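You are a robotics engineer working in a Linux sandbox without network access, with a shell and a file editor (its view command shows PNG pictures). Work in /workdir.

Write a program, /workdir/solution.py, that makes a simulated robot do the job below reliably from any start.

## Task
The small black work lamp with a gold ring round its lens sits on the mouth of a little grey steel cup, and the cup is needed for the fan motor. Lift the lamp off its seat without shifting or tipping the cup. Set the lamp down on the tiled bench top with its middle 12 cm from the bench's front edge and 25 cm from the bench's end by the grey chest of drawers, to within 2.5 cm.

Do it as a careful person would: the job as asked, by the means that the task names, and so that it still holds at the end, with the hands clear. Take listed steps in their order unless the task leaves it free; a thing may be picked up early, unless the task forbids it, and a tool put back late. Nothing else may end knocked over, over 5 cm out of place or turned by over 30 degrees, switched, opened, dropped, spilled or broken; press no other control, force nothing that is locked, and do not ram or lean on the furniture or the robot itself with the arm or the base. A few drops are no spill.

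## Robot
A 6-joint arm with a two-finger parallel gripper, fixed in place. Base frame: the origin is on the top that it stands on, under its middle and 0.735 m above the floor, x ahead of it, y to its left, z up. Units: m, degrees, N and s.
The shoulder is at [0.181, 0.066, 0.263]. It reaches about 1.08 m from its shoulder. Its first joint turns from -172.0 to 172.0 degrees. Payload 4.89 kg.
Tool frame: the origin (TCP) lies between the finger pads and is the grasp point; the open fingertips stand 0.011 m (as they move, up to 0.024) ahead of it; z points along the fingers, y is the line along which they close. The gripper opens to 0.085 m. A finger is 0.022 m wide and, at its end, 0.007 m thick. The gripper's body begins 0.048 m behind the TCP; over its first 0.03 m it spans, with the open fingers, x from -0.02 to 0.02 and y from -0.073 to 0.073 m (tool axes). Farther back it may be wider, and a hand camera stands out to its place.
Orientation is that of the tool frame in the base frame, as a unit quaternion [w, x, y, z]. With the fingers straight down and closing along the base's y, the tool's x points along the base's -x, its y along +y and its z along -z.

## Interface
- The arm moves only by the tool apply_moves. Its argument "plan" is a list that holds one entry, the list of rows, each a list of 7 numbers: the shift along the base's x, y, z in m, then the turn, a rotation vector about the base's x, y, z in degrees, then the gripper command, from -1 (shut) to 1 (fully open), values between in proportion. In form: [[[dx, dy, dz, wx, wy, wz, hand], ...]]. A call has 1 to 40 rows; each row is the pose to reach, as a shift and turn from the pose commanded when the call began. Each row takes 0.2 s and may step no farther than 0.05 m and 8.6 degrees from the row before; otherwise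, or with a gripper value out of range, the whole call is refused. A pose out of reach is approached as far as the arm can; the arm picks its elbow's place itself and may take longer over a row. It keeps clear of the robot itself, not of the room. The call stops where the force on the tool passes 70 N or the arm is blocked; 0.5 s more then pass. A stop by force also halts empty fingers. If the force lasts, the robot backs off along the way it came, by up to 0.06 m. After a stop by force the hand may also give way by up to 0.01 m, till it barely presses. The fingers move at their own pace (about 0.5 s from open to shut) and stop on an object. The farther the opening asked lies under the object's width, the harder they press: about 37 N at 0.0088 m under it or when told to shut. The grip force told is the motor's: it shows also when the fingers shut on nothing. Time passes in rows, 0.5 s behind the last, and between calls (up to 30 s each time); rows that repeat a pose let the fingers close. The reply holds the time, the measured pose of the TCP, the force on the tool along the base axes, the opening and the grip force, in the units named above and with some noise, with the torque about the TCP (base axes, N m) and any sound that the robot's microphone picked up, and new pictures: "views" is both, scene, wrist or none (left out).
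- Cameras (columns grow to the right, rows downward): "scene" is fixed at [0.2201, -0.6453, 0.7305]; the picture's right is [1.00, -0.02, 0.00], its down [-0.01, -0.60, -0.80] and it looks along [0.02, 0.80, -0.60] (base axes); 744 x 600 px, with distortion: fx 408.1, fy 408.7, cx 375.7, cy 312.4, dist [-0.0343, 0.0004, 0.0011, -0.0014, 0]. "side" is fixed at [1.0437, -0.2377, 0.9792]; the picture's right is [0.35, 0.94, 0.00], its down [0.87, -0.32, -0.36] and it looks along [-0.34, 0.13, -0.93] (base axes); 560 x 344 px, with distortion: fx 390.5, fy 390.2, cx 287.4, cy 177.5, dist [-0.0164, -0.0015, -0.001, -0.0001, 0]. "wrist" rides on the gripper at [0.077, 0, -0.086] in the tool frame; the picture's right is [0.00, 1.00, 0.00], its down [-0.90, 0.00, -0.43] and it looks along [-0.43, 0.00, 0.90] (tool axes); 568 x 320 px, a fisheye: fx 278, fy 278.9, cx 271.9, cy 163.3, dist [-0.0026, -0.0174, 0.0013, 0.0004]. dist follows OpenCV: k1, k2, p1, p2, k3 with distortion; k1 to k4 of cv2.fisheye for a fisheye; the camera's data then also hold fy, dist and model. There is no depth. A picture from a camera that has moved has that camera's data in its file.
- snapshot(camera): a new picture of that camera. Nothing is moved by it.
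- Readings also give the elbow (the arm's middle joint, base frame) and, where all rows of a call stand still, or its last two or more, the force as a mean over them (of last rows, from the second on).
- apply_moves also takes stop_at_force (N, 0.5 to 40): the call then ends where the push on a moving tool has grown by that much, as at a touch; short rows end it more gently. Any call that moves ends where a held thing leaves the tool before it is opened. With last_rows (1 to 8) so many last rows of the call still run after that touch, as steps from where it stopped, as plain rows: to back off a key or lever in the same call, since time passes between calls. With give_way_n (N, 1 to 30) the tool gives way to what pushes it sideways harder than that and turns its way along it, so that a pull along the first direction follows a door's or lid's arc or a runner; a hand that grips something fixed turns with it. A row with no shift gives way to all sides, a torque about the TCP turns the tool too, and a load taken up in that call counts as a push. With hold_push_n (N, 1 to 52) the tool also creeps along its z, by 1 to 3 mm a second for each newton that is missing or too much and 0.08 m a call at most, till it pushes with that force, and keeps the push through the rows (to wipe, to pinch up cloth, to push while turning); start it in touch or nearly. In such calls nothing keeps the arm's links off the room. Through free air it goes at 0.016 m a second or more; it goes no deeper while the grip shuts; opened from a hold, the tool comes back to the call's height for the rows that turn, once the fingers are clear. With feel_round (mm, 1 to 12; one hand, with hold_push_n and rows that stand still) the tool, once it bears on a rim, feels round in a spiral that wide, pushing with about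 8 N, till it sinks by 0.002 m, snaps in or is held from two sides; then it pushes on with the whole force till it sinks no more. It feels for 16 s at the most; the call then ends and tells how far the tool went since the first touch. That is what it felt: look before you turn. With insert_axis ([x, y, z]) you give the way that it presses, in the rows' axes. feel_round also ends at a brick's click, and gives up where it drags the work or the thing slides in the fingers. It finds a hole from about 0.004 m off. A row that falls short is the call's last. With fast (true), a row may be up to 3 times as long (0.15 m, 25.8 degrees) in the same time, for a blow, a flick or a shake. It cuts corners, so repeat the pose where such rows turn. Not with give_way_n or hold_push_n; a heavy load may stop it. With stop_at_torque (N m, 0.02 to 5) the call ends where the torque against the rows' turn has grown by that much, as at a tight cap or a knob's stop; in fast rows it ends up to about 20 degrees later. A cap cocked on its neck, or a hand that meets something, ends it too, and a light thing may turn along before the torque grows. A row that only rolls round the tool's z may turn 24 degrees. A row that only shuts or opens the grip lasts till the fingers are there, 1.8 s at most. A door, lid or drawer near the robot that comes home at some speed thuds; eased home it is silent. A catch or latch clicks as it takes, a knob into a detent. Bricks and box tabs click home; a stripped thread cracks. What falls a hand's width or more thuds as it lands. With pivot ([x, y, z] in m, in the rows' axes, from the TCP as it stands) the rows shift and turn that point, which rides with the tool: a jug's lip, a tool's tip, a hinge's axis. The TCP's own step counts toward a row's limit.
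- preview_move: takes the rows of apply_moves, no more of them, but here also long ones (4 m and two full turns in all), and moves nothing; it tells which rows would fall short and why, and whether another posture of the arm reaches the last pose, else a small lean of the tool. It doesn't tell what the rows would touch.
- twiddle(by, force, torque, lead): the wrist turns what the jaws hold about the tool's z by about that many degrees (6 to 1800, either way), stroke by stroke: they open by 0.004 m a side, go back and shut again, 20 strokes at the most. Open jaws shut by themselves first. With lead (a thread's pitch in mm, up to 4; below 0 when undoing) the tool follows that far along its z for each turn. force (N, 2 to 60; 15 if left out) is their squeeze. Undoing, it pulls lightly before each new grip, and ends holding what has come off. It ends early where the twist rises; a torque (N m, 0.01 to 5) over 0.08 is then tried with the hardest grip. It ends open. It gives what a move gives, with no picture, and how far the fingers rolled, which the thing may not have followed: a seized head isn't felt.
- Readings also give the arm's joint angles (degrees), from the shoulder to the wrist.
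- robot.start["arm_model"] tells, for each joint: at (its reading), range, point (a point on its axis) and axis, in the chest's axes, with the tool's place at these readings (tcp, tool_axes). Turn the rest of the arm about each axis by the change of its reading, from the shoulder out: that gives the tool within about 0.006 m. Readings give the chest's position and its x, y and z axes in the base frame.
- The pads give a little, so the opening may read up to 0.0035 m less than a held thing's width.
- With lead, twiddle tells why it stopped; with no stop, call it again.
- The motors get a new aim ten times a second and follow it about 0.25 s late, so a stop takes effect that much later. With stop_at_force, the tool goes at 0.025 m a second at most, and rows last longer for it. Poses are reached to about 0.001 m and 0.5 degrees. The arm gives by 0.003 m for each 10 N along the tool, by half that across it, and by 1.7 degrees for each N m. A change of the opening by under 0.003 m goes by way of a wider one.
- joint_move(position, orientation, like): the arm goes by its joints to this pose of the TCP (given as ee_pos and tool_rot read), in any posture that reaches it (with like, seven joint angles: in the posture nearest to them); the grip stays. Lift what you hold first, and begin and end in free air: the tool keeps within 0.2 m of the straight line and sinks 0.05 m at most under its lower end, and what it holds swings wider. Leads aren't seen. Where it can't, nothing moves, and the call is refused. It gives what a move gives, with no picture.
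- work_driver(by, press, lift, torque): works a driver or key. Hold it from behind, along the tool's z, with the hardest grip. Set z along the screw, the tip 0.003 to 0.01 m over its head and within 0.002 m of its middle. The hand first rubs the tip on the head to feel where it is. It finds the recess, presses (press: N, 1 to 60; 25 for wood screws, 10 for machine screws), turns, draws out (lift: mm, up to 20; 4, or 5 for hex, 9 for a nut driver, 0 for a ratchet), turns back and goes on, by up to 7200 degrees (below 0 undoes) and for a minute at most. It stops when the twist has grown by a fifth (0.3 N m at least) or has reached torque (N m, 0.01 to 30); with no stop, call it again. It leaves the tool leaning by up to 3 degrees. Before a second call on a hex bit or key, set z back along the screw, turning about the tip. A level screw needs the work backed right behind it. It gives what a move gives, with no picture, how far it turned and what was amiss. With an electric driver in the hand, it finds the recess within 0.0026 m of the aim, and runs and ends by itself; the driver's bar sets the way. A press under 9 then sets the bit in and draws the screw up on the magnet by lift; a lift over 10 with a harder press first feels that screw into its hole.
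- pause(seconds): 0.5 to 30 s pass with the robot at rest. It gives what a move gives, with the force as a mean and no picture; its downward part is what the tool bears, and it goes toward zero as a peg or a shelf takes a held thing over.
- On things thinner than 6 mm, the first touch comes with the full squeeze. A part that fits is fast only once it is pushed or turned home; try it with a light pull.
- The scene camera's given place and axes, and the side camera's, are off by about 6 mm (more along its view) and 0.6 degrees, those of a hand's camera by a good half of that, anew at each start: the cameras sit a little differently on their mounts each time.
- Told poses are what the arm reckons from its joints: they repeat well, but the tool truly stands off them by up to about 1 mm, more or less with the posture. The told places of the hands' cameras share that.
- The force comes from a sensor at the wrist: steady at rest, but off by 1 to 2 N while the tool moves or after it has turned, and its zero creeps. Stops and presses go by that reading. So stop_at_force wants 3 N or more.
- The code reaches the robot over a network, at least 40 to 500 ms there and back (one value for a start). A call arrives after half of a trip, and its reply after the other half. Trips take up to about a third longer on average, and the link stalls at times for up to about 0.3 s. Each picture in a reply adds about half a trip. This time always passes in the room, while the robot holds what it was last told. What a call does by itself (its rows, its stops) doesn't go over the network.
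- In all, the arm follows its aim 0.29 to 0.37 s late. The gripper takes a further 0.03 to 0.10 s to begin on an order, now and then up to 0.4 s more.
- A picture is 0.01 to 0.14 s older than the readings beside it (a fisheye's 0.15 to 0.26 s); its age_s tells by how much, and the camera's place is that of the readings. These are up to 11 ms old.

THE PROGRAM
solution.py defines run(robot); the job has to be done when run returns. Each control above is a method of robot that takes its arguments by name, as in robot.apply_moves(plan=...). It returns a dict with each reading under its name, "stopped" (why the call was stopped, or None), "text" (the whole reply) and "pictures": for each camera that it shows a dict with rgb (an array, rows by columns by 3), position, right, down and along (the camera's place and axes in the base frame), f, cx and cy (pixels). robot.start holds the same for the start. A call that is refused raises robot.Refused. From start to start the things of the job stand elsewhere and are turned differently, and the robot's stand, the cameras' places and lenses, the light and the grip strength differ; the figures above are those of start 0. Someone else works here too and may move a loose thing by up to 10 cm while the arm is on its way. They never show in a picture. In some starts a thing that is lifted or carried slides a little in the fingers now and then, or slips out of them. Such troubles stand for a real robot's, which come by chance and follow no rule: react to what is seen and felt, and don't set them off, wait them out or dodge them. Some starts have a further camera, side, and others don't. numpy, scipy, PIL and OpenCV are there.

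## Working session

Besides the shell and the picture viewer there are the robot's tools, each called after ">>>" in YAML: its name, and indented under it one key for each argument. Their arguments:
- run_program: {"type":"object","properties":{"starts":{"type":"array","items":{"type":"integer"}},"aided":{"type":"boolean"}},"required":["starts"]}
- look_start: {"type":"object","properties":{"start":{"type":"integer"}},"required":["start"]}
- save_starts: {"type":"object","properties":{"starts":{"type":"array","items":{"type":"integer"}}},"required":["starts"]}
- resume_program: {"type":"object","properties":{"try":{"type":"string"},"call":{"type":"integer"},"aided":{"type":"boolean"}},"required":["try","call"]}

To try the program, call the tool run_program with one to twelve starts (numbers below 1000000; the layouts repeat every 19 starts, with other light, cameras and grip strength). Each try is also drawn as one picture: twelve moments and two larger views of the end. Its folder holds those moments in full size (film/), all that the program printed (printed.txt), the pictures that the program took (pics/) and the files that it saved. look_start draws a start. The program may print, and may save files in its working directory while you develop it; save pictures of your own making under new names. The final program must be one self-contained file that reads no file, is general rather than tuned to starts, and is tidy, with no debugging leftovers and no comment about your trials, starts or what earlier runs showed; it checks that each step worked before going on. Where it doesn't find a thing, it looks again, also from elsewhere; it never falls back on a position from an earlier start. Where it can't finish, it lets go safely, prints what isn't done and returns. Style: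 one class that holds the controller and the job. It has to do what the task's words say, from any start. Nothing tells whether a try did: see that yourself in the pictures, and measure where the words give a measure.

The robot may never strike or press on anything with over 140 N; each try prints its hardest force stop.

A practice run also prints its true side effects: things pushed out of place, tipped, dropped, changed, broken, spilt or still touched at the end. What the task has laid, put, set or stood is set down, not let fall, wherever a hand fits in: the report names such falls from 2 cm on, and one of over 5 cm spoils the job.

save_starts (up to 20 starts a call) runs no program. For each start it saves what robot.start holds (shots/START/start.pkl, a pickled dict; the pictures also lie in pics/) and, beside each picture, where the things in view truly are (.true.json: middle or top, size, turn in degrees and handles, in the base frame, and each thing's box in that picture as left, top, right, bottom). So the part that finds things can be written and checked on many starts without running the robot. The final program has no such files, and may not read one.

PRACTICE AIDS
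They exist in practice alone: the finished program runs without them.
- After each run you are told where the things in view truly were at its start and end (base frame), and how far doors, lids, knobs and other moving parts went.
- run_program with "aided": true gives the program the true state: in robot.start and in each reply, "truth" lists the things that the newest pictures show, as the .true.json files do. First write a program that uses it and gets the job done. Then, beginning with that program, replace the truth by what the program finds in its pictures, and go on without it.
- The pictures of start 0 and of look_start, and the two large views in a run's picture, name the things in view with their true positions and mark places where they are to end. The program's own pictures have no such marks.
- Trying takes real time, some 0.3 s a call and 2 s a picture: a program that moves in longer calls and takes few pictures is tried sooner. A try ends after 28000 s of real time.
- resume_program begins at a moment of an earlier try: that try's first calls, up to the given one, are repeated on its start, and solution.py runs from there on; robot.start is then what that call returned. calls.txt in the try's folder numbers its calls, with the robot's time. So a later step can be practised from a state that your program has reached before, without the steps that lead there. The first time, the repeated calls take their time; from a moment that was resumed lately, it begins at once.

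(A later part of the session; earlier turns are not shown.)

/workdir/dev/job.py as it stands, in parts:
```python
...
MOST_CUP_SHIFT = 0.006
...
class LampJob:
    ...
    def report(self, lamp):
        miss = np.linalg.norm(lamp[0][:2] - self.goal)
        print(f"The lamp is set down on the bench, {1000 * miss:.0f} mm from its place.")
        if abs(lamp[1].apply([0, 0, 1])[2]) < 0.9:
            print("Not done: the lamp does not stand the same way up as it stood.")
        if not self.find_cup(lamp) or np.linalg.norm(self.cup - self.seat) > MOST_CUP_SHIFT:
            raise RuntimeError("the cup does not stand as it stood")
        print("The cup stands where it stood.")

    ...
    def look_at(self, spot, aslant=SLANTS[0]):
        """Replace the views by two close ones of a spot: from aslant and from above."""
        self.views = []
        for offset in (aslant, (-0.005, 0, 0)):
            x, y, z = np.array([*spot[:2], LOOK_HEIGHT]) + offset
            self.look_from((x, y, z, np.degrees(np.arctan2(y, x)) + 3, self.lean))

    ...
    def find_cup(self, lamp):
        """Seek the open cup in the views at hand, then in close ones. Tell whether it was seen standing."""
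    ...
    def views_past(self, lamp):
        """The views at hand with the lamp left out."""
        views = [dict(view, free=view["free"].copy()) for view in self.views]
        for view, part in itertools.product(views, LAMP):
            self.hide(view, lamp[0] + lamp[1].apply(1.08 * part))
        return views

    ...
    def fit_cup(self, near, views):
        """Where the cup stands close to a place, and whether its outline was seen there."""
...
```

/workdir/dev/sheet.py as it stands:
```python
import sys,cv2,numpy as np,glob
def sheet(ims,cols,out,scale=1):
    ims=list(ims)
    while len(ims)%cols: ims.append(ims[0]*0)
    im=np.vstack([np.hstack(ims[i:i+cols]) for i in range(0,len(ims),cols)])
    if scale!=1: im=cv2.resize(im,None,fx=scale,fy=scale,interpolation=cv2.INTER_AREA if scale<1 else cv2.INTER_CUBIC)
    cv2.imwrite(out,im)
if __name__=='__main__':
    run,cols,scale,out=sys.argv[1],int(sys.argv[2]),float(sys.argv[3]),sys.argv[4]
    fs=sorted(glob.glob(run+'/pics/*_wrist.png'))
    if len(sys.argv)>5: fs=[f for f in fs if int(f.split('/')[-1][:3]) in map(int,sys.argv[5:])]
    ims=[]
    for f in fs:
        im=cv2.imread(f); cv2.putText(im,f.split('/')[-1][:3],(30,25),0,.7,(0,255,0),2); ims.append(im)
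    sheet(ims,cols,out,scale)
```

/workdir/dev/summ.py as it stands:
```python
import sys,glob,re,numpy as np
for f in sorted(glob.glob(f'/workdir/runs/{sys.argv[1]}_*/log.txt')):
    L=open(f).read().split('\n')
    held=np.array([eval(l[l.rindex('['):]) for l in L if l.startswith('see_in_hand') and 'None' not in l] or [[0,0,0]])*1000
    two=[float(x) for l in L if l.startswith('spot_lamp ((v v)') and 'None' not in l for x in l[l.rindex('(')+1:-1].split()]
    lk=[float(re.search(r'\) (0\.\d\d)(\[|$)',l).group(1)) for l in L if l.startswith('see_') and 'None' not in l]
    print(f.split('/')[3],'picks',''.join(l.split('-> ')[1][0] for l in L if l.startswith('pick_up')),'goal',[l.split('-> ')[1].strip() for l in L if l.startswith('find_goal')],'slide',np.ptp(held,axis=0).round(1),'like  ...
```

>>> run_program:
  starts: [104,3,108,109,110,111,112,113,114,115,116,117]

```text
start 104: the program ran to its end; ended at 68 s after 61 calls; force stops 0; side effects: none; picture: runs/010_start104/film.png
truly, at the start (base frame, m): small work lamp middle [1.015, -0.006, 0.038], turned 0.0 degrees; tiled bench top top [0.35, 0.0, 0.0], turned 0.0 degrees; soldering gun plug middle [0.424, 0.168, 0.039], turned -9.0 degrees; power strip switch middle [0.43, 0.2, 0.03], turned to 12.0 degrees (shut -12.0, open 12.0); soldering gun cord middle [0.421, 0.229, 0.023]; power strip middle [0.437, 0.247, 0.014], turned -9.0 degrees; fan plug middle [0.655, 0.372, 0.034], turned -10.0 degrees; steel cap middle [0.577, 0.341, 0.008], turned 0.0 degrees; thermostat middle [0.586, 0.39, 0.055], turned 35.0 degrees; fan cord middle [0.837, 0.273, 0.007]; socket block middle [0.655, 0.372, 0.012], turned -10.0 degrees
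truly, at the end (base frame, m): small work lamp middle [1.09, -0.009, 0.016], turned 0.0 degrees; tiled bench top top [0.35, 0.0, 0.0], turned 0.0 degrees; steel motor cap middle [1.015, 0.0, 0.011], turned 0.0 degrees; work lamp button middle [1.105, 0.004, 0.029], slid to -0.0 (shut 0.0, open 0.002); block battery middle [1.03, 0.209, 0.01], turned 170.0 degrees; block battery middle [1.09, 0.209, 0.01], turned -170.0 degrees; fan cord middle [0.837, 0.273, 0.007]; cartridge fuse middle [1.03, 0.298, 0.006], turned 0.0 degrees; cartridge fuse middle [1.091, 0.298, 0.006], turned 20.0 degrees; dusting brush middle [1.218, 0.239, 0.006], turned 80.0 degrees
truly, parts that move: power strip switch turns from -12 (shut) to 12 (open) degrees: 12 at the start, 12 to 12 on the way, 12 at the end; work lamp button slides from 0 (shut) to 2 (open) mm: -0 at the start, -0 to -0 on the way, -0 at the end
The lamp is set down on the bench, 1 mm from its place.
The cup stands where it stood.

start 3: the program ran to its end; ended at 76 s after 67 calls; force stops 0; side effects: none; picture: runs/010_start3/film.png
truly, at the start (base frame, m): small work lamp middle [0.689, -0.006, 0.038], turned 0.0 degrees; tiled bench top top [0.35, 0.0, 0.0], turned 0.0 degrees; soldering gun plug middle [0.424, 0.168, 0.039], turned -9.0 degrees; power strip switch middle [0.43, 0.2, 0.03], turned to 12.0 degrees (shut -12.0, open 12.0); soldering gun cord middle [0.421, 0.229, 0.023]; power strip middle [0.437, 0.247, 0.014], turned -9.0 degrees; steel wire middle [0.5, 0.397, 0.047], turned 0.0 degrees; red analogue probe middle [0.466, 0.381, 0.049], turned -71.0 degrees; thermostat middle [0.586, 0.39, 0.055], turned 35.0 degrees; steel cap middle [0.577, 0.341, 0.008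], turned 0.0 degrees; black analogue probe middle [0.371, 0.403, 0.049], turned -148.0 degrees; steel motor cap middle [0.689, 0.0, 0.011], turned 0.0 degrees; paper scrap middle [0.381, 0.416, 0.045], its own corners [[0.368, 0.381, 0.045], [0.411, 0.394, 0.045], [0.394, 0.452, 0.045], [0.351, 0.439, 0.045]], 100% lying open; red multimeter probe middle [0.284, 0.32, 0.004], turned 160.0 degrees; brass fitting middle [0.547, 0.443, 0.063], turned 23.0 degrees; fan plug middle [0.655, 0.372, 0.034], turned -10.0 degrees
truly, at the end (base frame, m): small work lamp middle [1.091, -0.012, 0.016], turned 0.0 degrees; tiled bench top top [0.35, 0.0, 0.0], turned 0.0 degrees; steel motor cap middle [0.689, 0.0, 0.011], turned 0.0 degrees; work lamp button middle [1.106, 0.001, 0.029], slid to -0.0 (shut 0.0, open 0.002); fan cord middle [0.837, 0.273, 0.007]; block battery middle [1.03, 0.209, 0.01], turned 170.0 degrees; block battery middle [1.09, 0.209, 0.01], turned -170.0 degrees; cartridge fuse middle [1.03, 0.298, 0.006], turned 0.0 degrees; fan plug middle [0.655, 0.372, 0.034], turned -10.0 degrees
truly, parts that move: power strip switch turns from -12 (shut) to 12 (open) degrees: 12 at the start, 12 to 12 on the way, 12 at the end; work lamp button slides from 0 (shut) to 2 (open) mm: -0 at the start, -0 to -0 on the way, -0 at the end
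The lamp is set down on the bench, 0 mm from its place.
The cup stands where it stood.

start 108: the program ran to its end; ended at 90 s after 61 calls; force stops 0; side effects: none; picture: runs/010_start108/film.png
truly, at the start (base frame, m): small work lamp middle [0.963, -0.006, 0.038], turned 0.0 degrees; tiled bench top top [0.35, 0.0, 0.0], turned 0.0 degrees; soldering gun trigger middle [0.397, 0.488, 0.1], slid to -0.0 (shut 0.0, open 0.004); red analogue probe middle [0.466, 0.381, 0.049], turned -71.0 degrees; soldering gun middle [0.391, 0.497, 0.106], turned 2.0 degrees; black analogue probe middle [0.371, 0.403, 0.049], turned -148.0 degrees; paper scrap middle [0.381, 0.416, 0.045], its own corners [[0.368, 0.381, 0.045], [0.411, 0.394, 0.045], [0.394, 0.452, 0.045], [0.351, 0.439, 0.045]], 100% lying open; power circuit board middle [0.289, 0.444, 0.094], turned 13.0 degrees; steel wire middle [0.5, 0.397, 0.047], turned 0.0 degrees; white connector middle [0.35, 0.43, 0.051], turned 0.0 degrees; food box lid middle [0.294, 0.455, 0.081], turned -22.0 degrees; small flat screwdriver middle [0.531, 0.493, 0.07], turned -5.0 degrees; brass fitting middle [0.547, 0.443, 0.063], turned 23.0 degrees; stout screwdriver middle [0.568, 0.488, 0.099], turned 50.0 degrees; black analogue lead middle [0.411, 0.508, 0.053]; screw box middle [0.434, 0.516, 0.065], turned 1.0 degrees
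truly, at the end (base frame, m): small work lamp middle [1.09, -0.01, 0.016], turned -1.0 degrees; tiled bench top top [0.35, 0.0, 0.0], turned 0.0 degrees; steel motor cap middle [0.963, 0.0, 0.011], turned 0.0 degrees; work lamp button middle [1.105, 0.004, 0.029], slid to -0.0 (shut 0.0, open 0.002); block battery middle [1.03, 0.209, 0.01], turned 170.0 degrees; block battery middle [1.09, 0.209, 0.01], turned -170.0 degrees; fan cord middle [0.837, 0.273, 0.007]; cartridge fuse middle [1.03, 0.298, 0.006], turned 0.0 degrees; cartridge fuse middle [1.091, 0.298, 0.006], turned 20.0 degrees; dusting brush middle [1.218, 0.239, 0.006], turned 80.0 degrees
truly, parts that move: soldering gun trigger slides from 0 (shut) to 4 (open) mm: -0 at the start, -0 to -0 on the way, -0 at the end; power strip switch turns from -12 (shut) to 12 (open) degrees: 12 at the start, 12 to 12 on the way, 12 at the end; work lamp button slides from 0 (shut) to 2 (open) mm: -0 at the start, -0 to -0 on the way, -0 at the end
The lamp is set down on the bench, 1 mm from its place.
Not done: the cup does not stand as it stood.

start 109: the program ran to its end; ended at 81 s after 67 calls; force stops 0; side effects: none; picture: runs/010_start109/film.png
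truly, at the start (base frame, m): small work lamp middle [0.679, -0.006, 0.038], turned 0.0 degrees; tiled bench top top [0.35, 0.0, 0.0], turned 0.0 degrees; power circuit board middle [0.289, 0.444, 0.094], turned 13.0 degrees; food box lid middle [0.294, 0.455, 0.081], turned -22.0 degrees; black analogue probe middle [0.371, 0.403, 0.049], turned -148.0 degrees; white connector middle [0.35, 0.43, 0.051], turned 0.0 degrees; paper scrap middle [0.381, 0.416, 0.045], its own corners [[0.368, 0.381, 0.045], [0.411, 0.394, 0.045], [0.394, 0.452, 0.045], [0.351, 0.439, 0.045]], 100% lying open; soldering gun trigger middle [0.397, 0.488, 0.1], slid to -0.0 (shut 0.0, open 0.004); red clip jaw middle [0.237, 0.369, 0.052], turned to -0.0 degrees (shut 0.0, open 28.0); crocodile clip middle [0.238, 0.37, 0.047], turned 50.0 degrees; small food box middle [0.294, 0.455, 0.062], turned -22.0 degrees; black clip jaw middle [0.222, 0.384, 0.052], turned to -0.0 degrees (shut 0.0, open 28.0); red analogue probe middle [0.466, 0.381, 0.049], turned -71.0 degrees; crocodile clip middle [0.222, 0.385, 0.047], turned 100.0 degrees; red multimeter probe middle [0.284, 0.32, 0.004], turned 160.0 degrees; soldering gun cord middle [0.421, 0.229, 0.023]
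truly, at the end (base frame, m): small work lamp middle [1.089, -0.009, 0.016], turned 0.0 degrees; tiled bench top top [0.35, 0.0, 0.0], turned 0.0 degrees; steel motor cap middle [0.679, 0.0, 0.011], turned 0.0 degrees; fan cord middle [0.837, 0.273, 0.007]; work lamp button middle [1.104, 0.004, 0.029], slid to -0.0 (shut 0.0, open 0.002); block battery middle [1.03, 0.209, 0.01], turned 170.0 degrees; block battery middle [1.09, 0.209, 0.01], turned -170.0 degrees; cartridge fuse middle [1.03, 0.298, 0.006], turned 0.0 degrees; fan plug middle [0.655, 0.372, 0.034], turned -10.0 degrees; socket block middle [0.655, 0.372, 0.012], turned -10.0 degrees
truly, parts that move: soldering gun trigger slides from 0 (shut) to 4 (open) mm: -0 at the start, -0 to -0 on the way, -0 at the end; red clip jaw turns from 0 (shut) to 28 (open) degrees: -0 at the start, -0 to -0 on the way, -0 at the end; black clip jaw turns from 0 (shut) to 28 (open) degrees: -0 at the start, -0 to -0 on the way, -0 at the end; power strip switch turns from -12 (shut) to 12 (open) degrees: 12 at the start, 12 to 12 on the way, 12 at the end; work lamp button slides from 0 (shut) to 2 (open) mm: -0 at the start, -0 to -0 on the way, -0 at the end
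The lamp is set down on the bench, 1 mm from its place.
The cup stands where it stood.

start 110: the program ran to its end; ended at 75 s after 61 calls; force stops 0; side effects: none; picture: runs/010_start110/film.png
truly, at the start (base frame, m): small work lamp middle [0.959, -0.006, 0.038], turned 0.0 degrees; tiled bench top top [0.3, 0.0, 0.0], turned 0.0 degrees; thermostat middle [0.536, 0.39, 0.055], turned 35.0 degrees; power strip switch middle [0.38, 0.2, 0.03], turned to 12.0 degrees (shut -12.0, open 12.0); soldering gun plug middle [0.374, 0.168, 0.039], turned -9.0 degrees; steel wire middle [0.45, 0.397, 0.047], turned 0.0 degrees; stout screwdriver middle [0.518, 0.488, 0.099], turned 50.0 degrees; fan plug middle [0.605, 0.372, 0.034], turned -10.0 degrees; steel cap middle [0.527, 0.341, 0.008], turned 0.0 degrees; soldering gun cord middle [0.371, 0.229, 0.023]; power strip middle [0.387, 0.247, 0.014], turned -9.0 degrees; brass fitting middle [0.497, 0.443, 0.063], turned 23.0 degrees; red analogue probe middle [0.416, 0.381, 0.049], turned -71.0 degrees; screw middle [0.445, 0.445, 0.062], turned -28.0 degrees; screw middle [0.438, 0.452, 0.064], turned -130.0 degrees; small flat screwdriver middle [0.481, 0.493, 0.07], turned -5.0 degrees
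truly, at the end (base frame, m): small work lamp middle [1.04, -0.01, 0.016], turned 0.0 degrees; tiled bench top top [0.3, 0.0, 0.0], turned 0.0 degrees; steel motor cap middle [0.959, 0.0, 0.011], turned 0.0 degrees; work lamp button middle [1.055, 0.003, 0.029], slid to -0.0 (shut 0.0, open 0.002); block battery middle [0.98, 0.209, 0.01], turned 170.0 degrees; block battery middle [1.04, 0.209, 0.01], turned -170.0 degrees; fan cord middle [0.787, 0.273, 0.007]; cartridge fuse middle [0.98, 0.298, 0.006], turned 0.0 degrees; cartridge fuse middle [1.041, 0.298, 0.006], turned 20.0 degrees; dusting brush middle [1.168, 0.239, 0.006], turned 80.0 degrees
truly, parts that move: power strip switch turns from -12 (shut) to 12 (open) degrees: 12 at the start, 12 to 12 on the way, 12 at the end; work lamp button slides from 0 (shut) to 2 (open) mm: -0 at the start, -0 to -0 on the way, -0 at the end
The lamp is set down on the bench, 1 mm from its place.
The cup stands where it stood.

start 111: the program ran to its end; ended at 79 s after 63 calls; force stops 0; side effects: none; picture: runs/010_start111/film.png
truly, at the start (base frame, m): small work lamp middle [0.87, -0.049, 0.038], turned 0.0 degrees; tiled bench top top [0.35, 0.0, 0.0], turned 0.0 degrees; soldering gun plug middle [0.424, 0.168, 0.039], turned -9.0 degrees; power strip switch middle [0.43, 0.2, 0.03], turned to 12.0 degrees (shut -12.0, open 12.0); soldering gun cord middle [0.421, 0.229, 0.023]; power strip middle [0.437, 0.247, 0.014], turned -9.0 degrees; steel motor cap middle [0.87, -0.043, 0.011], turned 0.0 degrees
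truly, at the end (base frame, m): small work lamp middle [1.09, -0.01, 0.016], turned 0.0 degrees; tiled bench top top [0.35, 0.0, 0.0], turned 0.0 degrees; steel motor cap middle [0.87, -0.043, 0.011], turned 0.0 degrees; work lamp button middle [1.105, 0.003, 0.029], slid to -0.0 (shut 0.0, open 0.002); block battery middle [1.03, 0.209, 0.01], turned 170.0 degrees; block battery middle [1.09, 0.209, 0.01], turned -170.0 degrees; fan cord middle [0.837, 0.273, 0.007]; cartridge fuse middle [1.03, 0.298, 0.006], turned 0.0 degrees; cartridge fuse middle [1.091, 0.298, 0.006], turned 20.0 degrees
truly, parts that move: power strip switch turns from -12 (shut) to 12 (open) degrees: 12 at the start, 12 to 12 on the way, 12 at the end; work lamp button slides from 0 (shut) to 2 (open) mm: -0 at the start, -0 to -0 on the way, -0 at the end
The lamp is set down on the bench, 0 mm from its place.
The cup stands where it stood.

start 112: the program ran to its end; ended at 87 s after 65 calls; force stops 0; side effects: none; picture: runs/010_start112/film.png
truly, at the start (base frame, m): small work lamp middle [0.806, -0.006, 0.038], turned 0.0 degrees; tiled bench top top [0.35, 0.0, 0.0], turned 0.0 degrees; soldering gun plug middle [0.424, 0.168, 0.039], turned -9.0 degrees; power strip switch middle [0.43, 0.2, 0.03], turned to 12.0 degrees (shut -12.0, open 12.0); steel motor cap middle [0.806, 0.0, 0.011], turned 0.0 degrees; soldering gun cord middle [0.421, 0.229, 0.023]; power strip middle [0.437, 0.247, 0.014], turned -9.0 degrees
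truly, at the end (base frame, m): small work lamp middle [1.09, -0.009, 0.016], turned -1.0 degrees; tiled bench top top [0.35, 0.0, 0.0], turned 0.0 degrees; steel motor cap middle [0.806, 0.0, 0.011], turned 0.0 degrees; work lamp button middle [1.105, 0.004, 0.029], slid to -0.0 (shut 0.0, open 0.002); block battery middle [1.03, 0.209, 0.01], turned 170.0 degrees; fan cord middle [0.837, 0.273, 0.007]; block battery middle [1.09, 0.209, 0.01], turned -170.0 degrees; cartridge fuse middle [1.03, 0.298, 0.006], turned 0.0 degrees; cartridge fuse middle [1.091, 0.298, 0.006], turned 20.0 degrees
truly, parts that move: power strip switch turns from -12 (shut) to 12 (open) degrees: 12 at the start, 12 to 12 on the way, 12 at the end; work lamp button slides from 0 (shut) to 2 (open) mm: -0 at the start, -0 to -0 on the way, -0 at the end
The lamp is set down on the bench, 1 mm from its place.
The cup stands where it stood.

start 113: the program ran to its end; ended at 87 s after 63 calls; force stops 0; side effects: none; picture: runs/010_start113/film.png
truly, at the start (base frame, m): small work lamp middle [0.87, 0.066, 0.038], turned 0.0 degrees; tiled bench top top [0.35, 0.0, 0.0], turned 0.0 degrees; soldering gun plug middle [0.424, 0.168, 0.039], turned -9.0 degrees; power strip switch middle [0.43, 0.2, 0.03], turned to 12.0 degrees (shut -12.0, open 12.0); soldering gun cord middle [0.421, 0.229, 0.023]; power strip middle [0.437, 0.247, 0.014], turned -9.0 degrees
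truly, at the end (base frame, m): small work lamp middle [1.092, -0.011, 0.016], turned 0.0 degrees; tiled bench top top [0.35, 0.0, 0.0], turned 0.0 degrees; steel motor cap middle [0.87, 0.072, 0.011], turned 0.0 degrees; work lamp button middle [1.107, 0.002, 0.029], slid to -0.0 (shut 0.0, open 0.002); block battery middle [1.03, 0.209, 0.01], turned 170.0 degrees; fan cord middle [0.837, 0.273, 0.007]; block battery middle [1.09, 0.209, 0.01], turned -170.0 degrees; cartridge fuse middle [1.03, 0.298, 0.006], turned 0.0 degrees; cartridge fuse middle [1.091, 0.298, 0.006], turned 20.0 degrees; dusting brush middle [1.218, 0.239, 0.006], turned 80.0 degrees
truly, parts that move: power strip switch turns from -12 (shut) to 12 (open) degrees: 12 at the start, 12 to 12 on the way, 12 at the end; work lamp button slides from 0 (shut) to 2 (open) mm: -0 at the start, -0 to -0 on the way, -0 at the end; fan dial turns from 90 (shut) to 180 (open) degrees: 90 at the start, 90 to 90 on the way, 90 at the end
The lamp is set down on the bench, 1 mm from its place.
The cup stands where it stood.

start 114: the program ran to its end; ended at 88 s after 65 calls; force stops 0; side effects: none; picture: runs/010_start114/film.png
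truly, at the start (base frame, m): small work lamp middle [0.763, -0.006, 0.038], turned 0.0 degrees; tiled bench top top [0.35, 0.0, 0.0], turned 0.0 degrees; soldering gun trigger middle [0.397, 0.488, 0.1], slid to -0.0 (shut 0.0, open 0.004); red analogue probe middle [0.466, 0.381, 0.049], turned -71.0 degrees; black analogue probe middle [0.371, 0.403, 0.049], turned -148.0 degrees; soldering gun middle [0.391, 0.497, 0.106], turned 2.0 degrees; steel wire middle [0.5, 0.397, 0.047], turned 0.0 degrees; paper scrap middle [0.381, 0.416, 0.045], its own corners [[0.368, 0.381, 0.045], [0.411, 0.394, 0.045], [0.394, 0.452, 0.045], [0.351, 0.439, 0.045]], 100% lying open; power circuit board middle [0.289, 0.444, 0.094], turned 13.0 degrees; white connector middle [0.35, 0.43, 0.051], turned 0.0 degrees; small flat screwdriver middle [0.531, 0.493, 0.07], turned -5.0 degrees; brass fitting middle [0.547, 0.443, 0.063], turned 23.0 degrees; food box lid middle [0.294, 0.455, 0.081], turned -22.0 degrees; stout screwdriver middle [0.568, 0.488, 0.099], turned 50.0 degrees; small flat screwdriver middle [0.532, 0.492, 0.056], turned 0.0 degrees; yellow screw tray middle [0.494, 0.493, 0.057], turned 0.0 degrees
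truly, at the end (base frame, m): small work lamp middle [1.09, -0.01, 0.016], turned 0.0 degrees; tiled bench top top [0.35, 0.0, 0.0], turned 0.0 degrees; steel motor cap middle [0.763, 0.0, 0.011], turned 0.0 degrees; work lamp button middle [1.105, 0.004, 0.029], slid to -0.0 (shut 0.0, open 0.002); block battery middle [1.03, 0.209, 0.01], turned 170.0 degrees; fan cord middle [0.837, 0.273, 0.007]; block battery middle [1.09, 0.209, 0.01], turned -170.0 degrees; cartridge fuse middle [1.03, 0.298, 0.006], turned 0.0 degrees; cartridge fuse middle [1.091, 0.298, 0.006], turned 20.0 degrees
truly, parts that move: soldering gun trigger slides from 0 (shut) to 4 (open) mm: -0 at the start, -0 to -0 on the way, -0 at the end; power strip switch turns from -12 (shut) to 12 (open) degrees: 12 at the start, 12 to 12 on the way, 12 at the end; work lamp button slides from 0 (shut) to 2 (open) mm: -0 at the start, -0 to -0 on the way, -0 at the end
The lamp is set down on the bench, 0 mm from its place.
The cup stands where it stood.

start 115: the program ran to its end; ended at 78 s after 61 calls; force stops 0; side effects: none; picture: runs/010_start115/film.png
truly, at the start (base frame, m): small work lamp middle [0.976, -0.006, 0.038], turned 0.0 degrees; tiled bench top top [0.35, 0.0, 0.0], turned 0.0 degrees; soldering gun plug middle [0.424, 0.168, 0.039], turned -9.0 degrees
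truly, at the end (base frame, m): small work lamp middle [1.09, -0.008, 0.016], turned 0.0 degrees; tiled bench top top [0.35, 0.0, 0.0], turned 0.0 degrees; steel motor cap middle [0.976, 0.0, 0.011], turned 0.0 degrees; work lamp button middle [1.105, 0.005, 0.029], slid to -0.0 (shut 0.0, open 0.002); block battery middle [1.03, 0.209, 0.01], turned 170.0 degrees; block battery middle [1.09, 0.209, 0.01], turned -170.0 degrees; fan cord middle [0.837, 0.273, 0.007]; cartridge fuse middle [1.03, 0.298, 0.006], turned 0.0 degrees; cartridge fuse middle [1.091, 0.298, 0.006], turned 20.0 degrees; dusting brush middle [1.218, 0.239, 0.006], turned 80.0 degrees
truly, parts that move: power strip switch turns from -12 (shut) to 12 (open) degrees: 12 at the start, 12 to 12 on the way, 12 at the end; work lamp button slides from 0 (shut) to 2 (open) mm: -0 at the start, -0 to -0 on the way, -0 at the end
The lamp is set down on the bench, 1 mm from its place.
The cup stands where it stood.

start 116: the program ran to its end; ended at 94 s after 65 calls; force stops 0; side effects: none; picture: runs/010_start116/film.png
truly, at the start (base frame, m): small work lamp middle [0.754, -0.006, 0.038], turned 0.0 degrees; tiled bench top top [0.3, 0.0, 0.0], turned 0.0 degrees; soldering gun cord middle [0.371, 0.229, 0.023]; power strip switch middle [0.38, 0.2, 0.03], turned to 12.0 degrees (shut -12.0, open 12.0); soldering gun plug middle [0.374, 0.168, 0.039], turned -9.0 degrees; power strip middle [0.387, 0.247, 0.014], turned -9.0 degrees; black analogue probe middle [0.321, 0.403, 0.049], turned -148.0 degrees; red analogue probe middle [0.416, 0.381, 0.049], turned -71.0 degrees; paper scrap middle [0.331, 0.416, 0.045], its own corners [[0.318, 0.381, 0.045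], [0.361, 0.394, 0.045], [0.344, 0.452, 0.045], [0.301, 0.439, 0.045]], 100% lying open; white connector middle [0.3, 0.43, 0.051], turned 0.0 degrees; steel wire middle [0.45, 0.397, 0.047], turned 0.0 degrees; red multimeter probe middle [0.234, 0.32, 0.004], turned 160.0 degrees; power circuit board middle [0.239, 0.444, 0.094], turned 13.0 degrees; soldering gun trigger middle [0.347, 0.488, 0.1], slid to -0.0 (shut 0.0, open 0.004); red clip jaw middle [0.187, 0.369, 0.052], turned to -0.0 degrees (shut 0.0, open 28.0); food box lid middle [0.244, 0.455, 0.081], turned -22.0 degrees
truly, at the end (base frame, m): small work lamp middle [1.039, -0.01, 0.016], turned -1.0 degrees; tiled bench top top [0.3, 0.0, 0.0], turned 0.0 degrees; steel motor cap middle [0.754, 0.0, 0.011], turned 0.0 degrees; work lamp button middle [1.055, 0.003, 0.029], slid to -0.0 (shut 0.0, open 0.002); block battery middle [0.98, 0.209, 0.01], turned 170.0 degrees; fan cord middle [0.787, 0.273, 0.007]; block battery middle [1.04, 0.209, 0.01], turned -170.0 degrees; cartridge fuse middle [0.98, 0.298, 0.006], turned 0.0 degrees; cartridge fuse middle [1.041, 0.298, 0.006], turned 20.0 degrees
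truly, parts that move: power strip switch turns from -12 (shut) to 12 (open) degrees: 12 at the start, 12 to 12 on the way, 12 at the end; soldering gun trigger slides from 0 (shut) to 4 (open) mm: -0 at the start, -0 to -0 on the way, -0 at the end; red clip jaw turns from 0 (shut) to 28 (open) degrees: -0 at the start, -0 to -0 on the way, -0 at the end; work lamp button slides from 0 (shut) to 2 (open) mm: -0 at the start, -0 to -0 on the way, -0 at the end
The lamp is set down on the bench, 0 mm from its place.
The cup stands where it stood.

start 117: the program ran to its end; ended at 93 s after 67 calls; force stops 0; side effects: none; picture: runs/010_start117/film.png
truly, at the start (base frame, m): small work lamp middle [0.689, -0.006, 0.038], turned 0.0 degrees; tiled bench top top [0.35, 0.0, 0.0], turned 0.0 degrees
truly, at the end (base frame, m): small work lamp middle [1.09, -0.01, 0.016], turned 0.0 degrees; tiled bench top top [0.35, 0.0, 0.0], turned 0.0 degrees; steel motor cap middle [0.689, 0.0, 0.011], turned 0.0 degrees; work lamp button middle [1.105, 0.004, 0.029], slid to -0.0 (shut 0.0, open 0.002); fan cord middle [0.837, 0.273, 0.007]; block battery middle [1.03, 0.209, 0.01], turned 170.0 degrees; block battery middle [1.09, 0.209, 0.01], turned -170.0 degrees; cartridge fuse middle [1.03, 0.298, 0.006], turned 0.0 degrees; fan plug middle [0.655, 0.372, 0.034], turned -10.0 degrees
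truly, parts that move: power strip switch turns from -12 (shut) to 12 (open) degrees: 12 at the start, 12 to 12 on the way, 12 at the end; work lamp button slides from 0 (shut) to 2 (open) mm: -0 at the start, -0 to -0 on the way, -0 at the end
The lamp is set down on the bench, 1 mm from its place.
The cup stands where it stood.
```

```bash
cd /workdir/dev && python3 summ.py 010
```

```text
010_start104 picks T goal ['[1.0905, -0.0095]'] slide [2.1 0.9 2.4] like 0.73 0.79 None [] over ['0.60'] ['(0.9782)'] unreach 0 left 0
010_start108 picks T goal ['[1.0905, -0.0105]'] slide [1.2 0.2 1. ] like 0.72 0.74 None [] over ['0.63'] ['(0.8793)'] unreach 0 left 0
010_start109 picks T goal ['[1.0885, -0.0105]'] slide [2.9 0.4 3.2] like 0.72 0.68 None [] over ['0.45'] ['(0.9668)'] unreach 0 left 0
010_start110 picks T goal ['[1.04, -0.0115]'] slide [0.6 0.3 0.7] like 0.77 0.77 None [] over ['0.67'] ['(0.9798)'] unreach 0 left 0
010_start111 picks T goal ['[1.0895, -0.0125]'] slide [1.1 0.4 0.8] like 0.72 0.74 None [] over ['0.63'] ['(0.9283)'] unreach 0 left 0
010_start112 picks T goal ['[1.0905, -0.0095]'] slide [1.3 0.6 1.4] like 0.75 0.78 None [] over ['0.61'] ['(0.9403)'] unreach 0 left 0
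010_start113 picks T goal ['[1.0915, -0.0105]'] slide [1.3 0.7 1.2] like 0.77 0.82 None [] over ['0.73'] ['(0.9797)'] unreach 0 left 0
010_start114 picks T goal ['[1.091, -0.0107]'] slide [1.8 0.4 1.1] like 0.76 0.74 None [] over ['0.62'] ['(0.9957)'] unreach 0 left 0
010_start115 picks T goal ['[1.0915, -0.0105]'] slide [0.9 0.5 0.9] like 0.74 0.75 None [] over ['0.67'] ['(0.9809)'] unreach 0 left 0
010_start116 picks T goal ['[1.0395, -0.0105]'] slide [0.8 0.5 1.3] like 0.77 0.77 None [] over ['0.63'] ['(0.9362)'] unreach 0 left 0
010_start117 picks T goal ['[1.089, -0.0087]'] slide [2.6 0.6 2.8] like 0.72 0.76 None [] over ['0.49'] ['(0.8969)'] unreach 0 left 0
010_start3 picks T goal ['[1.0905, -0.0109]'] slide [1.3 0.7 1.6] like 0.75 0.75 None [] over ['0.50'] ['(0.9513)'] unreach 0 left 0
```

```bash
cd /workdir && grep -h 'fit_cup\|spot_lamp ((v v)' runs/010_start108/log.txt; grep -h -m1 'fit_cup' runs/010_*/log.txt; python3 - <<'E'
import sys,glob,cv2; sys.path.insert(0,'dev')
from sheet import sheet
a=sorted(glob.glob('runs/010_start108/pics/*wrist.png'))
ims=[cv2.imread(f)[60:300,170:380] for f in (a[7],a[8],a[-1])]
sheet(ims,3,'view/a.jpg',2)
E
```

```text
spot_lamp ((v v) 0.5000) -> ([0.9637, -0.0063, 0.0371] R[0.0, 1.0, -0.0]) (0.7603 0.7858)
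fit_cup ([0.9637, -0.0003] (v v)) -> ([0.9638, 0.0] True) (0.8204 0.9699)
spot_lamp ((v v) 0.5000) -> ([1.0909, -0.01, 0.0144] R[1.0, 1.0, 0.0]) (0.7190 0.7872)
fit_cup ([0.972, 0.001] (v)) -> ([0.9711, 0.001] True) (0.8793)
fit_cup ([1.0161, -0.0002] (v v)) -> ([1.0166, -0.0001] True) (0.7944 0.9981)
fit_cup ([0.9637, -0.0003] (v v)) -> ([0.9638, 0.0] True) (0.8204 0.9699)
fit_cup ([0.6785, -0.0007] (v v)) -> ([0.6789, -0.0002] True) (0.9027 0.9583)
fit_cup ([0.9591, -0.0009] (v v)) -> ([0.9591, -0.0004] True) (0.8297 0.9725)
fit_cup ([0.8698, -0.0447] (v v)) -> ([0.8701, -0.0437] True) (0.7695 0.9930)
fit_cup ([0.8067, 0.0001] (v v)) -> ([0.807, 0.001] True) (0.9359 1.0000)
fit_cup ([0.8705, 0.0724] (v v)) -> ([0.8705, 0.0725] True) (0.8601 0.9449)
fit_cup ([0.7638, -0.0006] (v v)) -> ([0.764, 0.0002] True) (0.8743 0.8992)
fit_cup ([0.9777, -0.0013] (v v)) -> ([0.9779, -0.0001] True) (0.8548 1.0000)
fit_cup ([0.7545, -0.0008] (v v)) -> ([0.7548, -0.0008] True) (0.9189 0.9583)
fit_cup ([0.6883, 0.0005] (v v)) -> ([0.6886, 0.001] True) (0.9130 1.0000)
fit_cup ([0.6891, 0.0005] (v v)) -> ([0.6894, 0.0011] True) (0.7972 0.9095)
```

View /workdir/view/a.jpg

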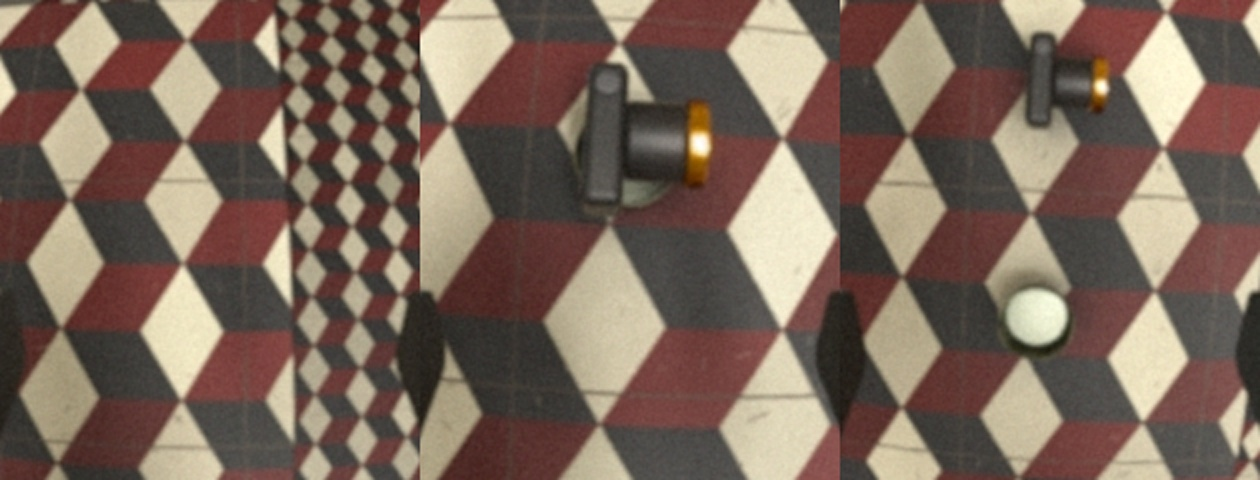

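```bash
cd /workdir/dev && cat > ed.py <<'E'
s=open('/workdir/dev/job.py').read()
def between(a,b,new):
    global s
    i=s.index(a); k=s.index(b,i) if b else len(s)
    s=s[:i]+new+s[k:]
def rep(a,b):
    global s
    assert s.count(a)==1,(a,s.count(a))
    s=s.replace(a,b)
def save(): open('/workdir/dev/job.py','w').write(s)
E
python3 - <<'E'
from ed import *
rep('''        if not self.find_cup(lamp) or np.linalg.norm(self.cup - self.seat) > MOST_CUP_SHIFT:
            raise RuntimeError("the cup does not stand as it stood")
''','''        place, seen = self.fit_cup(self.seat, self.views_past(lamp))
        if not seen or np.linalg.norm(place - self.seat) > MOST_CUP_SHIFT:
            self.look_at(self.seat)
            if not self.find_cup(lamp) or np.linalg.norm(self.cup - self.seat) > MOST_CUP_SHIFT:
                raise RuntimeError("the cup does not stand as it stood")
''')
save()
E
```

```text
(no output)
```

>>> save_starts:
  starts: [200,201,202,203,204,205,206,207,208,209,210,211,212,213,214,215,216,217,218,219]

```text
shots/200: start.pkl, pics/000_scene.true.json, pics/000_wrist.true.json, pics/000_side.true.json
shots/201: start.pkl, pics/000_scene.true.json, pics/000_wrist.true.json, pics/000_side.true.json
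shots/202: start.pkl, pics/000_scene.true.json, pics/000_wrist.true.json, pics/000_side.true.json
shots/203: start.pkl, pics/000_scene.true.json, pics/000_wrist.true.json, pics/000_side.true.json
shots/204: start.pkl, pics/000_scene.true.json, pics/000_wrist.true.json, pics/000_side.true.json
shots/205: start.pkl, pics/000_scene.true.json, pics/000_wrist.true.json, pics/000_side.true.json
shots/206: start.pkl, pics/000_scene.true.json, pics/000_wrist.true.json, pics/000_side.true.json
shots/207: start.pkl, pics/000_scene.true.json, pics/000_wrist.true.json, pics/000_side.true.json
shots/208: start.pkl, pics/000_scene.true.json, pics/000_wrist.true.json, pics/000_side.true.json
shots/209: start.pkl, pics/000_scene.true.json, pics/000_wrist.true.json, pics/000_side.true.json
shots/210: start.pkl, pics/000_scene.true.json, pics/000_wrist.true.json, pics/000_side.true.json
shots/211: start.pkl, pics/000_scene.true.json, pics/000_wrist.true.json, pics/000_side.true.json
shots/212: start.pkl, pics/000_scene.true.json, pics/000_wrist.true.json, pics/000_side.true.json
shots/213: start.pkl, pics/000_scene.true.json, pics/000_wrist.true.json, pics/000_side.true.json
shots/214: start.pkl, pics/000_scene.true.json, pics/000_wrist.true.json, pics/000_side.true.json
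shots/215: start.pkl, pics/000_scene.true.json, pics/000_wrist.true.json, pics/000_side.true.json
shots/216: start.pkl, pics/000_scene.true.json, pics/000_wrist.true.json, pics/000_side.true.json
shots/217: start.pkl, pics/000_scene.true.json, pics/000_wrist.true.json, pics/000_side.true.json
shots/218: start.pkl, pics/000_scene.true.json, pics/000_wrist.true.json, pics/000_side.true.json
shots/219: start.pkl, pics/000_scene.true.json, pics/000_wrist.true.json, pics/000_side.true.json
```

>>> save_starts:
  starts: [220,221,222,223,224,225,226,227,228,229,230,231,232,233,234,235,236,237,238,239]

```text
shots/220: start.pkl, pics/000_scene.true.json, pics/000_wrist.true.json, pics/000_side.true.json
shots/221: start.pkl, pics/000_scene.true.json, pics/000_wrist.true.json, pics/000_side.true.json
shots/222: start.pkl, pics/000_scene.true.json, pics/000_wrist.true.json, pics/000_side.true.json
shots/223: start.pkl, pics/000_scene.true.json, pics/000_wrist.true.json, pics/000_side.true.json
shots/224: start.pkl, pics/000_scene.true.json, pics/000_wrist.true.json, pics/000_side.true.json
shots/225: start.pkl, pics/000_scene.true.json, pics/000_wrist.true.json, pics/000_side.true.json
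shots/226: start.pkl, pics/000_scene.true.json, pics/000_wrist.true.json, pics/000_side.true.json
shots/227: start.pkl, pics/000_scene.true.json, pics/000_wrist.true.json, pics/000_side.true.json
shots/228: start.pkl, pics/000_scene.true.json, pics/000_wrist.true.json, pics/000_side.true.json
shots/229: start.pkl, pics/000_scene.true.json, pics/000_wrist.true.json, pics/000_side.true.json
shots/230: start.pkl, pics/000_scene.true.json, pics/000_wrist.true.json, pics/000_side.true.json
shots/231: start.pkl, pics/000_scene.true.json, pics/000_wrist.true.json, pics/000_side.true.json
shots/232: start.pkl, pics/000_scene.true.json, pics/000_wrist.true.json, pics/000_side.true.json
shots/233: start.pkl, pics/000_scene.true.json, pics/000_wrist.true.json, pics/000_side.true.json
shots/234: start.pkl, pics/000_scene.true.json, pics/000_wrist.true.json, pics/000_side.true.json
shots/235: start.pkl, pics/000_scene.true.json, pics/000_wrist.true.json, pics/000_side.true.json
shots/236: start.pkl, pics/000_scene.true.json, pics/000_wrist.true.json, pics/000_side.true.json
shots/237: start.pkl, pics/000_scene.true.json, pics/000_wrist.true.json, pics/000_side.true.json
shots/238: start.pkl, pics/000_scene.true.json, pics/000_wrist.true.json, pics/000_side.true.json
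shots/239: start.pkl, pics/000_scene.true.json, pics/000_wrist.true.json, pics/000_side.true.json
```

>>> save_starts:
  starts: [240,241,242,243,244,245,246,247,248,249,250,251,252,253,254,255,256,257,258,259]

```text
shots/240: start.pkl, pics/000_scene.true.json, pics/000_wrist.true.json, pics/000_side.true.json
shots/241: start.pkl, pics/000_scene.true.json, pics/000_wrist.true.json, pics/000_side.true.json
shots/242: start.pkl, pics/000_scene.true.json, pics/000_wrist.true.json, pics/000_side.true.json
shots/243: start.pkl, pics/000_scene.true.json, pics/000_wrist.true.json, pics/000_side.true.json
shots/244: start.pkl, pics/000_scene.true.json, pics/000_wrist.true.json, pics/000_side.true.json
shots/245: start.pkl, pics/000_scene.true.json, pics/000_wrist.true.json, pics/000_side.true.json
shots/246: start.pkl, pics/000_scene.true.json, pics/000_wrist.true.json, pics/000_side.true.json
shots/247: start.pkl, pics/000_scene.true.json, pics/000_wrist.true.json, pics/000_side.true.json
shots/248: start.pkl, pics/000_scene.true.json, pics/000_wrist.true.json, pics/000_side.true.json
shots/249: start.pkl, pics/000_scene.true.json, pics/000_wrist.true.json, pics/000_side.true.json
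shots/250: start.pkl, pics/000_scene.true.json, pics/000_wrist.true.json, pics/000_side.true.json
shots/251: start.pkl, pics/000_scene.true.json, pics/000_wrist.true.json, pics/000_side.true.json
shots/252: start.pkl, pics/000_scene.true.json, pics/000_wrist.true.json, pics/000_side.true.json
shots/253: start.pkl, pics/000_scene.true.json, pics/000_wrist.true.json, pics/000_side.true.json
shots/254: start.pkl, pics/000_scene.true.json, pics/000_wrist.true.json, pics/000_side.true.json
shots/255: start.pkl, pics/000_scene.true.json, pics/000_wrist.true.json, pics/000_side.true.json
shots/256: start.pkl, pics/000_scene.true.json, pics/000_wrist.true.json, pics/000_side.true.json
shots/257: start.pkl, pics/000_scene.true.json, pics/000_wrist.true.json, pics/000_side.true.json
shots/258: start.pkl, pics/000_scene.true.json, pics/000_wrist.true.json, pics/000_side.true.json
shots/259: start.pkl, pics/000_scene.true.json, pics/000_wrist.true.json, pics/000_side.true.json
```

>>> save_starts:
  starts: [260,261,262,263,264,265,266,267,268,269,270,271,272,273,274,275,276,277,278,279]

```text
shots/260: start.pkl, pics/000_scene.true.json, pics/000_wrist.true.json, pics/000_side.true.json
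shots/261: start.pkl, pics/000_scene.true.json, pics/000_wrist.true.json, pics/000_side.true.json
shots/262: start.pkl, pics/000_scene.true.json, pics/000_wrist.true.json, pics/000_side.true.json
shots/263: start.pkl, pics/000_scene.true.json, pics/000_wrist.true.json, pics/000_side.true.json
shots/264: start.pkl, pics/000_scene.true.json, pics/000_wrist.true.json, pics/000_side.true.json
shots/265: start.pkl, pics/000_scene.true.json, pics/000_wrist.true.json, pics/000_side.true.json
shots/266: start.pkl, pics/000_scene.true.json, pics/000_wrist.true.json, pics/000_side.true.json
shots/267: start.pkl, pics/000_scene.true.json, pics/000_wrist.true.json, pics/000_side.true.json
shots/268: start.pkl, pics/000_scene.true.json, pics/000_wrist.true.json, pics/000_side.true.json
shots/269: start.pkl, pics/000_scene.true.json, pics/000_wrist.true.json, pics/000_side.true.json
shots/270: start.pkl, pics/000_scene.true.json, pics/000_wrist.true.json, pics/000_side.true.json
shots/271: start.pkl, pics/000_scene.true.json, pics/000_wrist.true.json, pics/000_side.true.json
shots/272: start.pkl, pics/000_scene.true.json, pics/000_wrist.true.json, pics/000_side.true.json
shots/273: start.pkl, pics/000_scene.true.json, pics/000_wrist.true.json, pics/000_side.true.json
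shots/274: start.pkl, pics/000_scene.true.json, pics/000_wrist.true.json, pics/000_side.true.json
shots/275: start.pkl, pics/000_scene.true.json, pics/000_wrist.true.json, pics/000_side.true.json
shots/276: start.pkl, pics/000_scene.true.json, pics/000_wrist.true.json, pics/000_side.true.json
shots/277: start.pkl, pics/000_scene.true.json, pics/000_wrist.true.json, pics/000_side.true.json
shots/278: start.pkl, pics/000_scene.true.json, pics/000_wrist.true.json, pics/000_side.true.json
shots/279: start.pkl, pics/000_scene.true.json, pics/000_wrist.true.json, pics/000_side.true.json
```

>>> save_starts:
  starts: [280,281,282,283,284,285,286,287,288,289,290,291,292,293,294,295,296,297,298,299]

```text
shots/280: start.pkl, pics/000_scene.true.json, pics/000_wrist.true.json, pics/000_side.true.json
shots/281: start.pkl, pics/000_scene.true.json, pics/000_wrist.true.json, pics/000_side.true.json
shots/282: start.pkl, pics/000_scene.true.json, pics/000_wrist.true.json, pics/000_side.true.json
shots/283: start.pkl, pics/000_scene.true.json, pics/000_wrist.true.json, pics/000_side.true.json
shots/284: start.pkl, pics/000_scene.true.json, pics/000_wrist.true.json, pics/000_side.true.json
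shots/285: start.pkl, pics/000_scene.true.json, pics/000_wrist.true.json, pics/000_side.true.json
shots/286: start.pkl, pics/000_scene.true.json, pics/000_wrist.true.json, pics/000_side.true.json
shots/287: start.pkl, pics/000_scene.true.json, pics/000_wrist.true.json, pics/000_side.true.json
shots/288: start.pkl, pics/000_scene.true.json, pics/000_wrist.true.json, pics/000_side.true.json
shots/289: start.pkl, pics/000_scene.true.json, pics/000_wrist.true.json, pics/000_side.true.json
shots/290: start.pkl, pics/000_scene.true.json, pics/000_wrist.true.json, pics/000_side.true.json
shots/291: start.pkl, pics/000_scene.true.json, pics/000_wrist.true.json, pics/000_side.true.json
shots/292: start.pkl, pics/000_scene.true.json, pics/000_wrist.true.json, pics/000_side.true.json
shots/293: start.pkl, pics/000_scene.true.json, pics/000_wrist.true.json, pics/000_side.true.json
shots/294: start.pkl, pics/000_scene.true.json, pics/000_wrist.true.json, pics/000_side.true.json
shots/295: start.pkl, pics/000_scene.true.json, pics/000_wrist.true.json, pics/000_side.true.json
shots/296: start.pkl, pics/000_scene.true.json, pics/000_wrist.true.json, pics/000_side.true.json
shots/297: start.pkl, pics/000_scene.true.json, pics/000_wrist.true.json, pics/000_side.true.json
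shots/298: start.pkl, pics/000_scene.true.json, pics/000_wrist.true.json, pics/000_side.true.json
shots/299: start.pkl, pics/000_scene.true.json, pics/000_wrist.true.json, pics/000_side.true.json
```

>>> save_starts:
  starts: [300,301,302,303,304,305,306,307,308,309,310,311,312,313,314,315,316,317,318,319]

```text
shots/300: start.pkl, pics/000_scene.true.json, pics/000_wrist.true.json, pics/000_side.true.json
shots/301: start.pkl, pics/000_scene.true.json, pics/000_wrist.true.json, pics/000_side.true.json
shots/302: start.pkl, pics/000_scene.true.json, pics/000_wrist.true.json, pics/000_side.true.json
shots/303: start.pkl, pics/000_scene.true.json, pics/000_wrist.true.json, pics/000_side.true.json
shots/304: start.pkl, pics/000_scene.true.json, pics/000_wrist.true.json, pics/000_side.true.json
shots/305: start.pkl, pics/000_scene.true.json, pics/000_wrist.true.json, pics/000_side.true.json
shots/306: start.pkl, pics/000_scene.true.json, pics/000_wrist.true.json, pics/000_side.true.json
shots/307: start.pkl, pics/000_scene.true.json, pics/000_wrist.true.json, pics/000_side.true.json
shots/308: start.pkl, pics/000_scene.true.json, pics/000_wrist.true.json, pics/000_side.true.json
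shots/309: start.pkl, pics/000_scene.true.json, pics/000_wrist.true.json, pics/000_side.true.json
shots/310: start.pkl, pics/000_scene.true.json, pics/000_wrist.true.json, pics/000_side.true.json
shots/311: start.pkl, pics/000_scene.true.json, pics/000_wrist.true.json, pics/000_side.true.json
shots/312: start.pkl, pics/000_scene.true.json, pics/000_wrist.true.json, pics/000_side.true.json
shots/313: start.pkl, pics/000_scene.true.json, pics/000_wrist.true.json, pics/000_side.true.json
shots/314: start.pkl, pics/000_scene.true.json, pics/000_wrist.true.json, pics/000_side.true.json
shots/315: start.pkl, pics/000_scene.true.json, pics/000_wrist.true.json, pics/000_side.true.json
shots/316: start.pkl, pics/000_scene.true.json, pics/000_wrist.true.json, pics/000_side.true.json
shots/317: start.pkl, pics/000_scene.true.json, pics/000_wrist.true.json, pics/000_side.true.json
shots/318: start.pkl, pics/000_scene.true.json, pics/000_wrist.true.json, pics/000_side.true.json
shots/319: start.pkl, pics/000_scene.true.json, pics/000_wrist.true.json, pics/000_side.true.json
```

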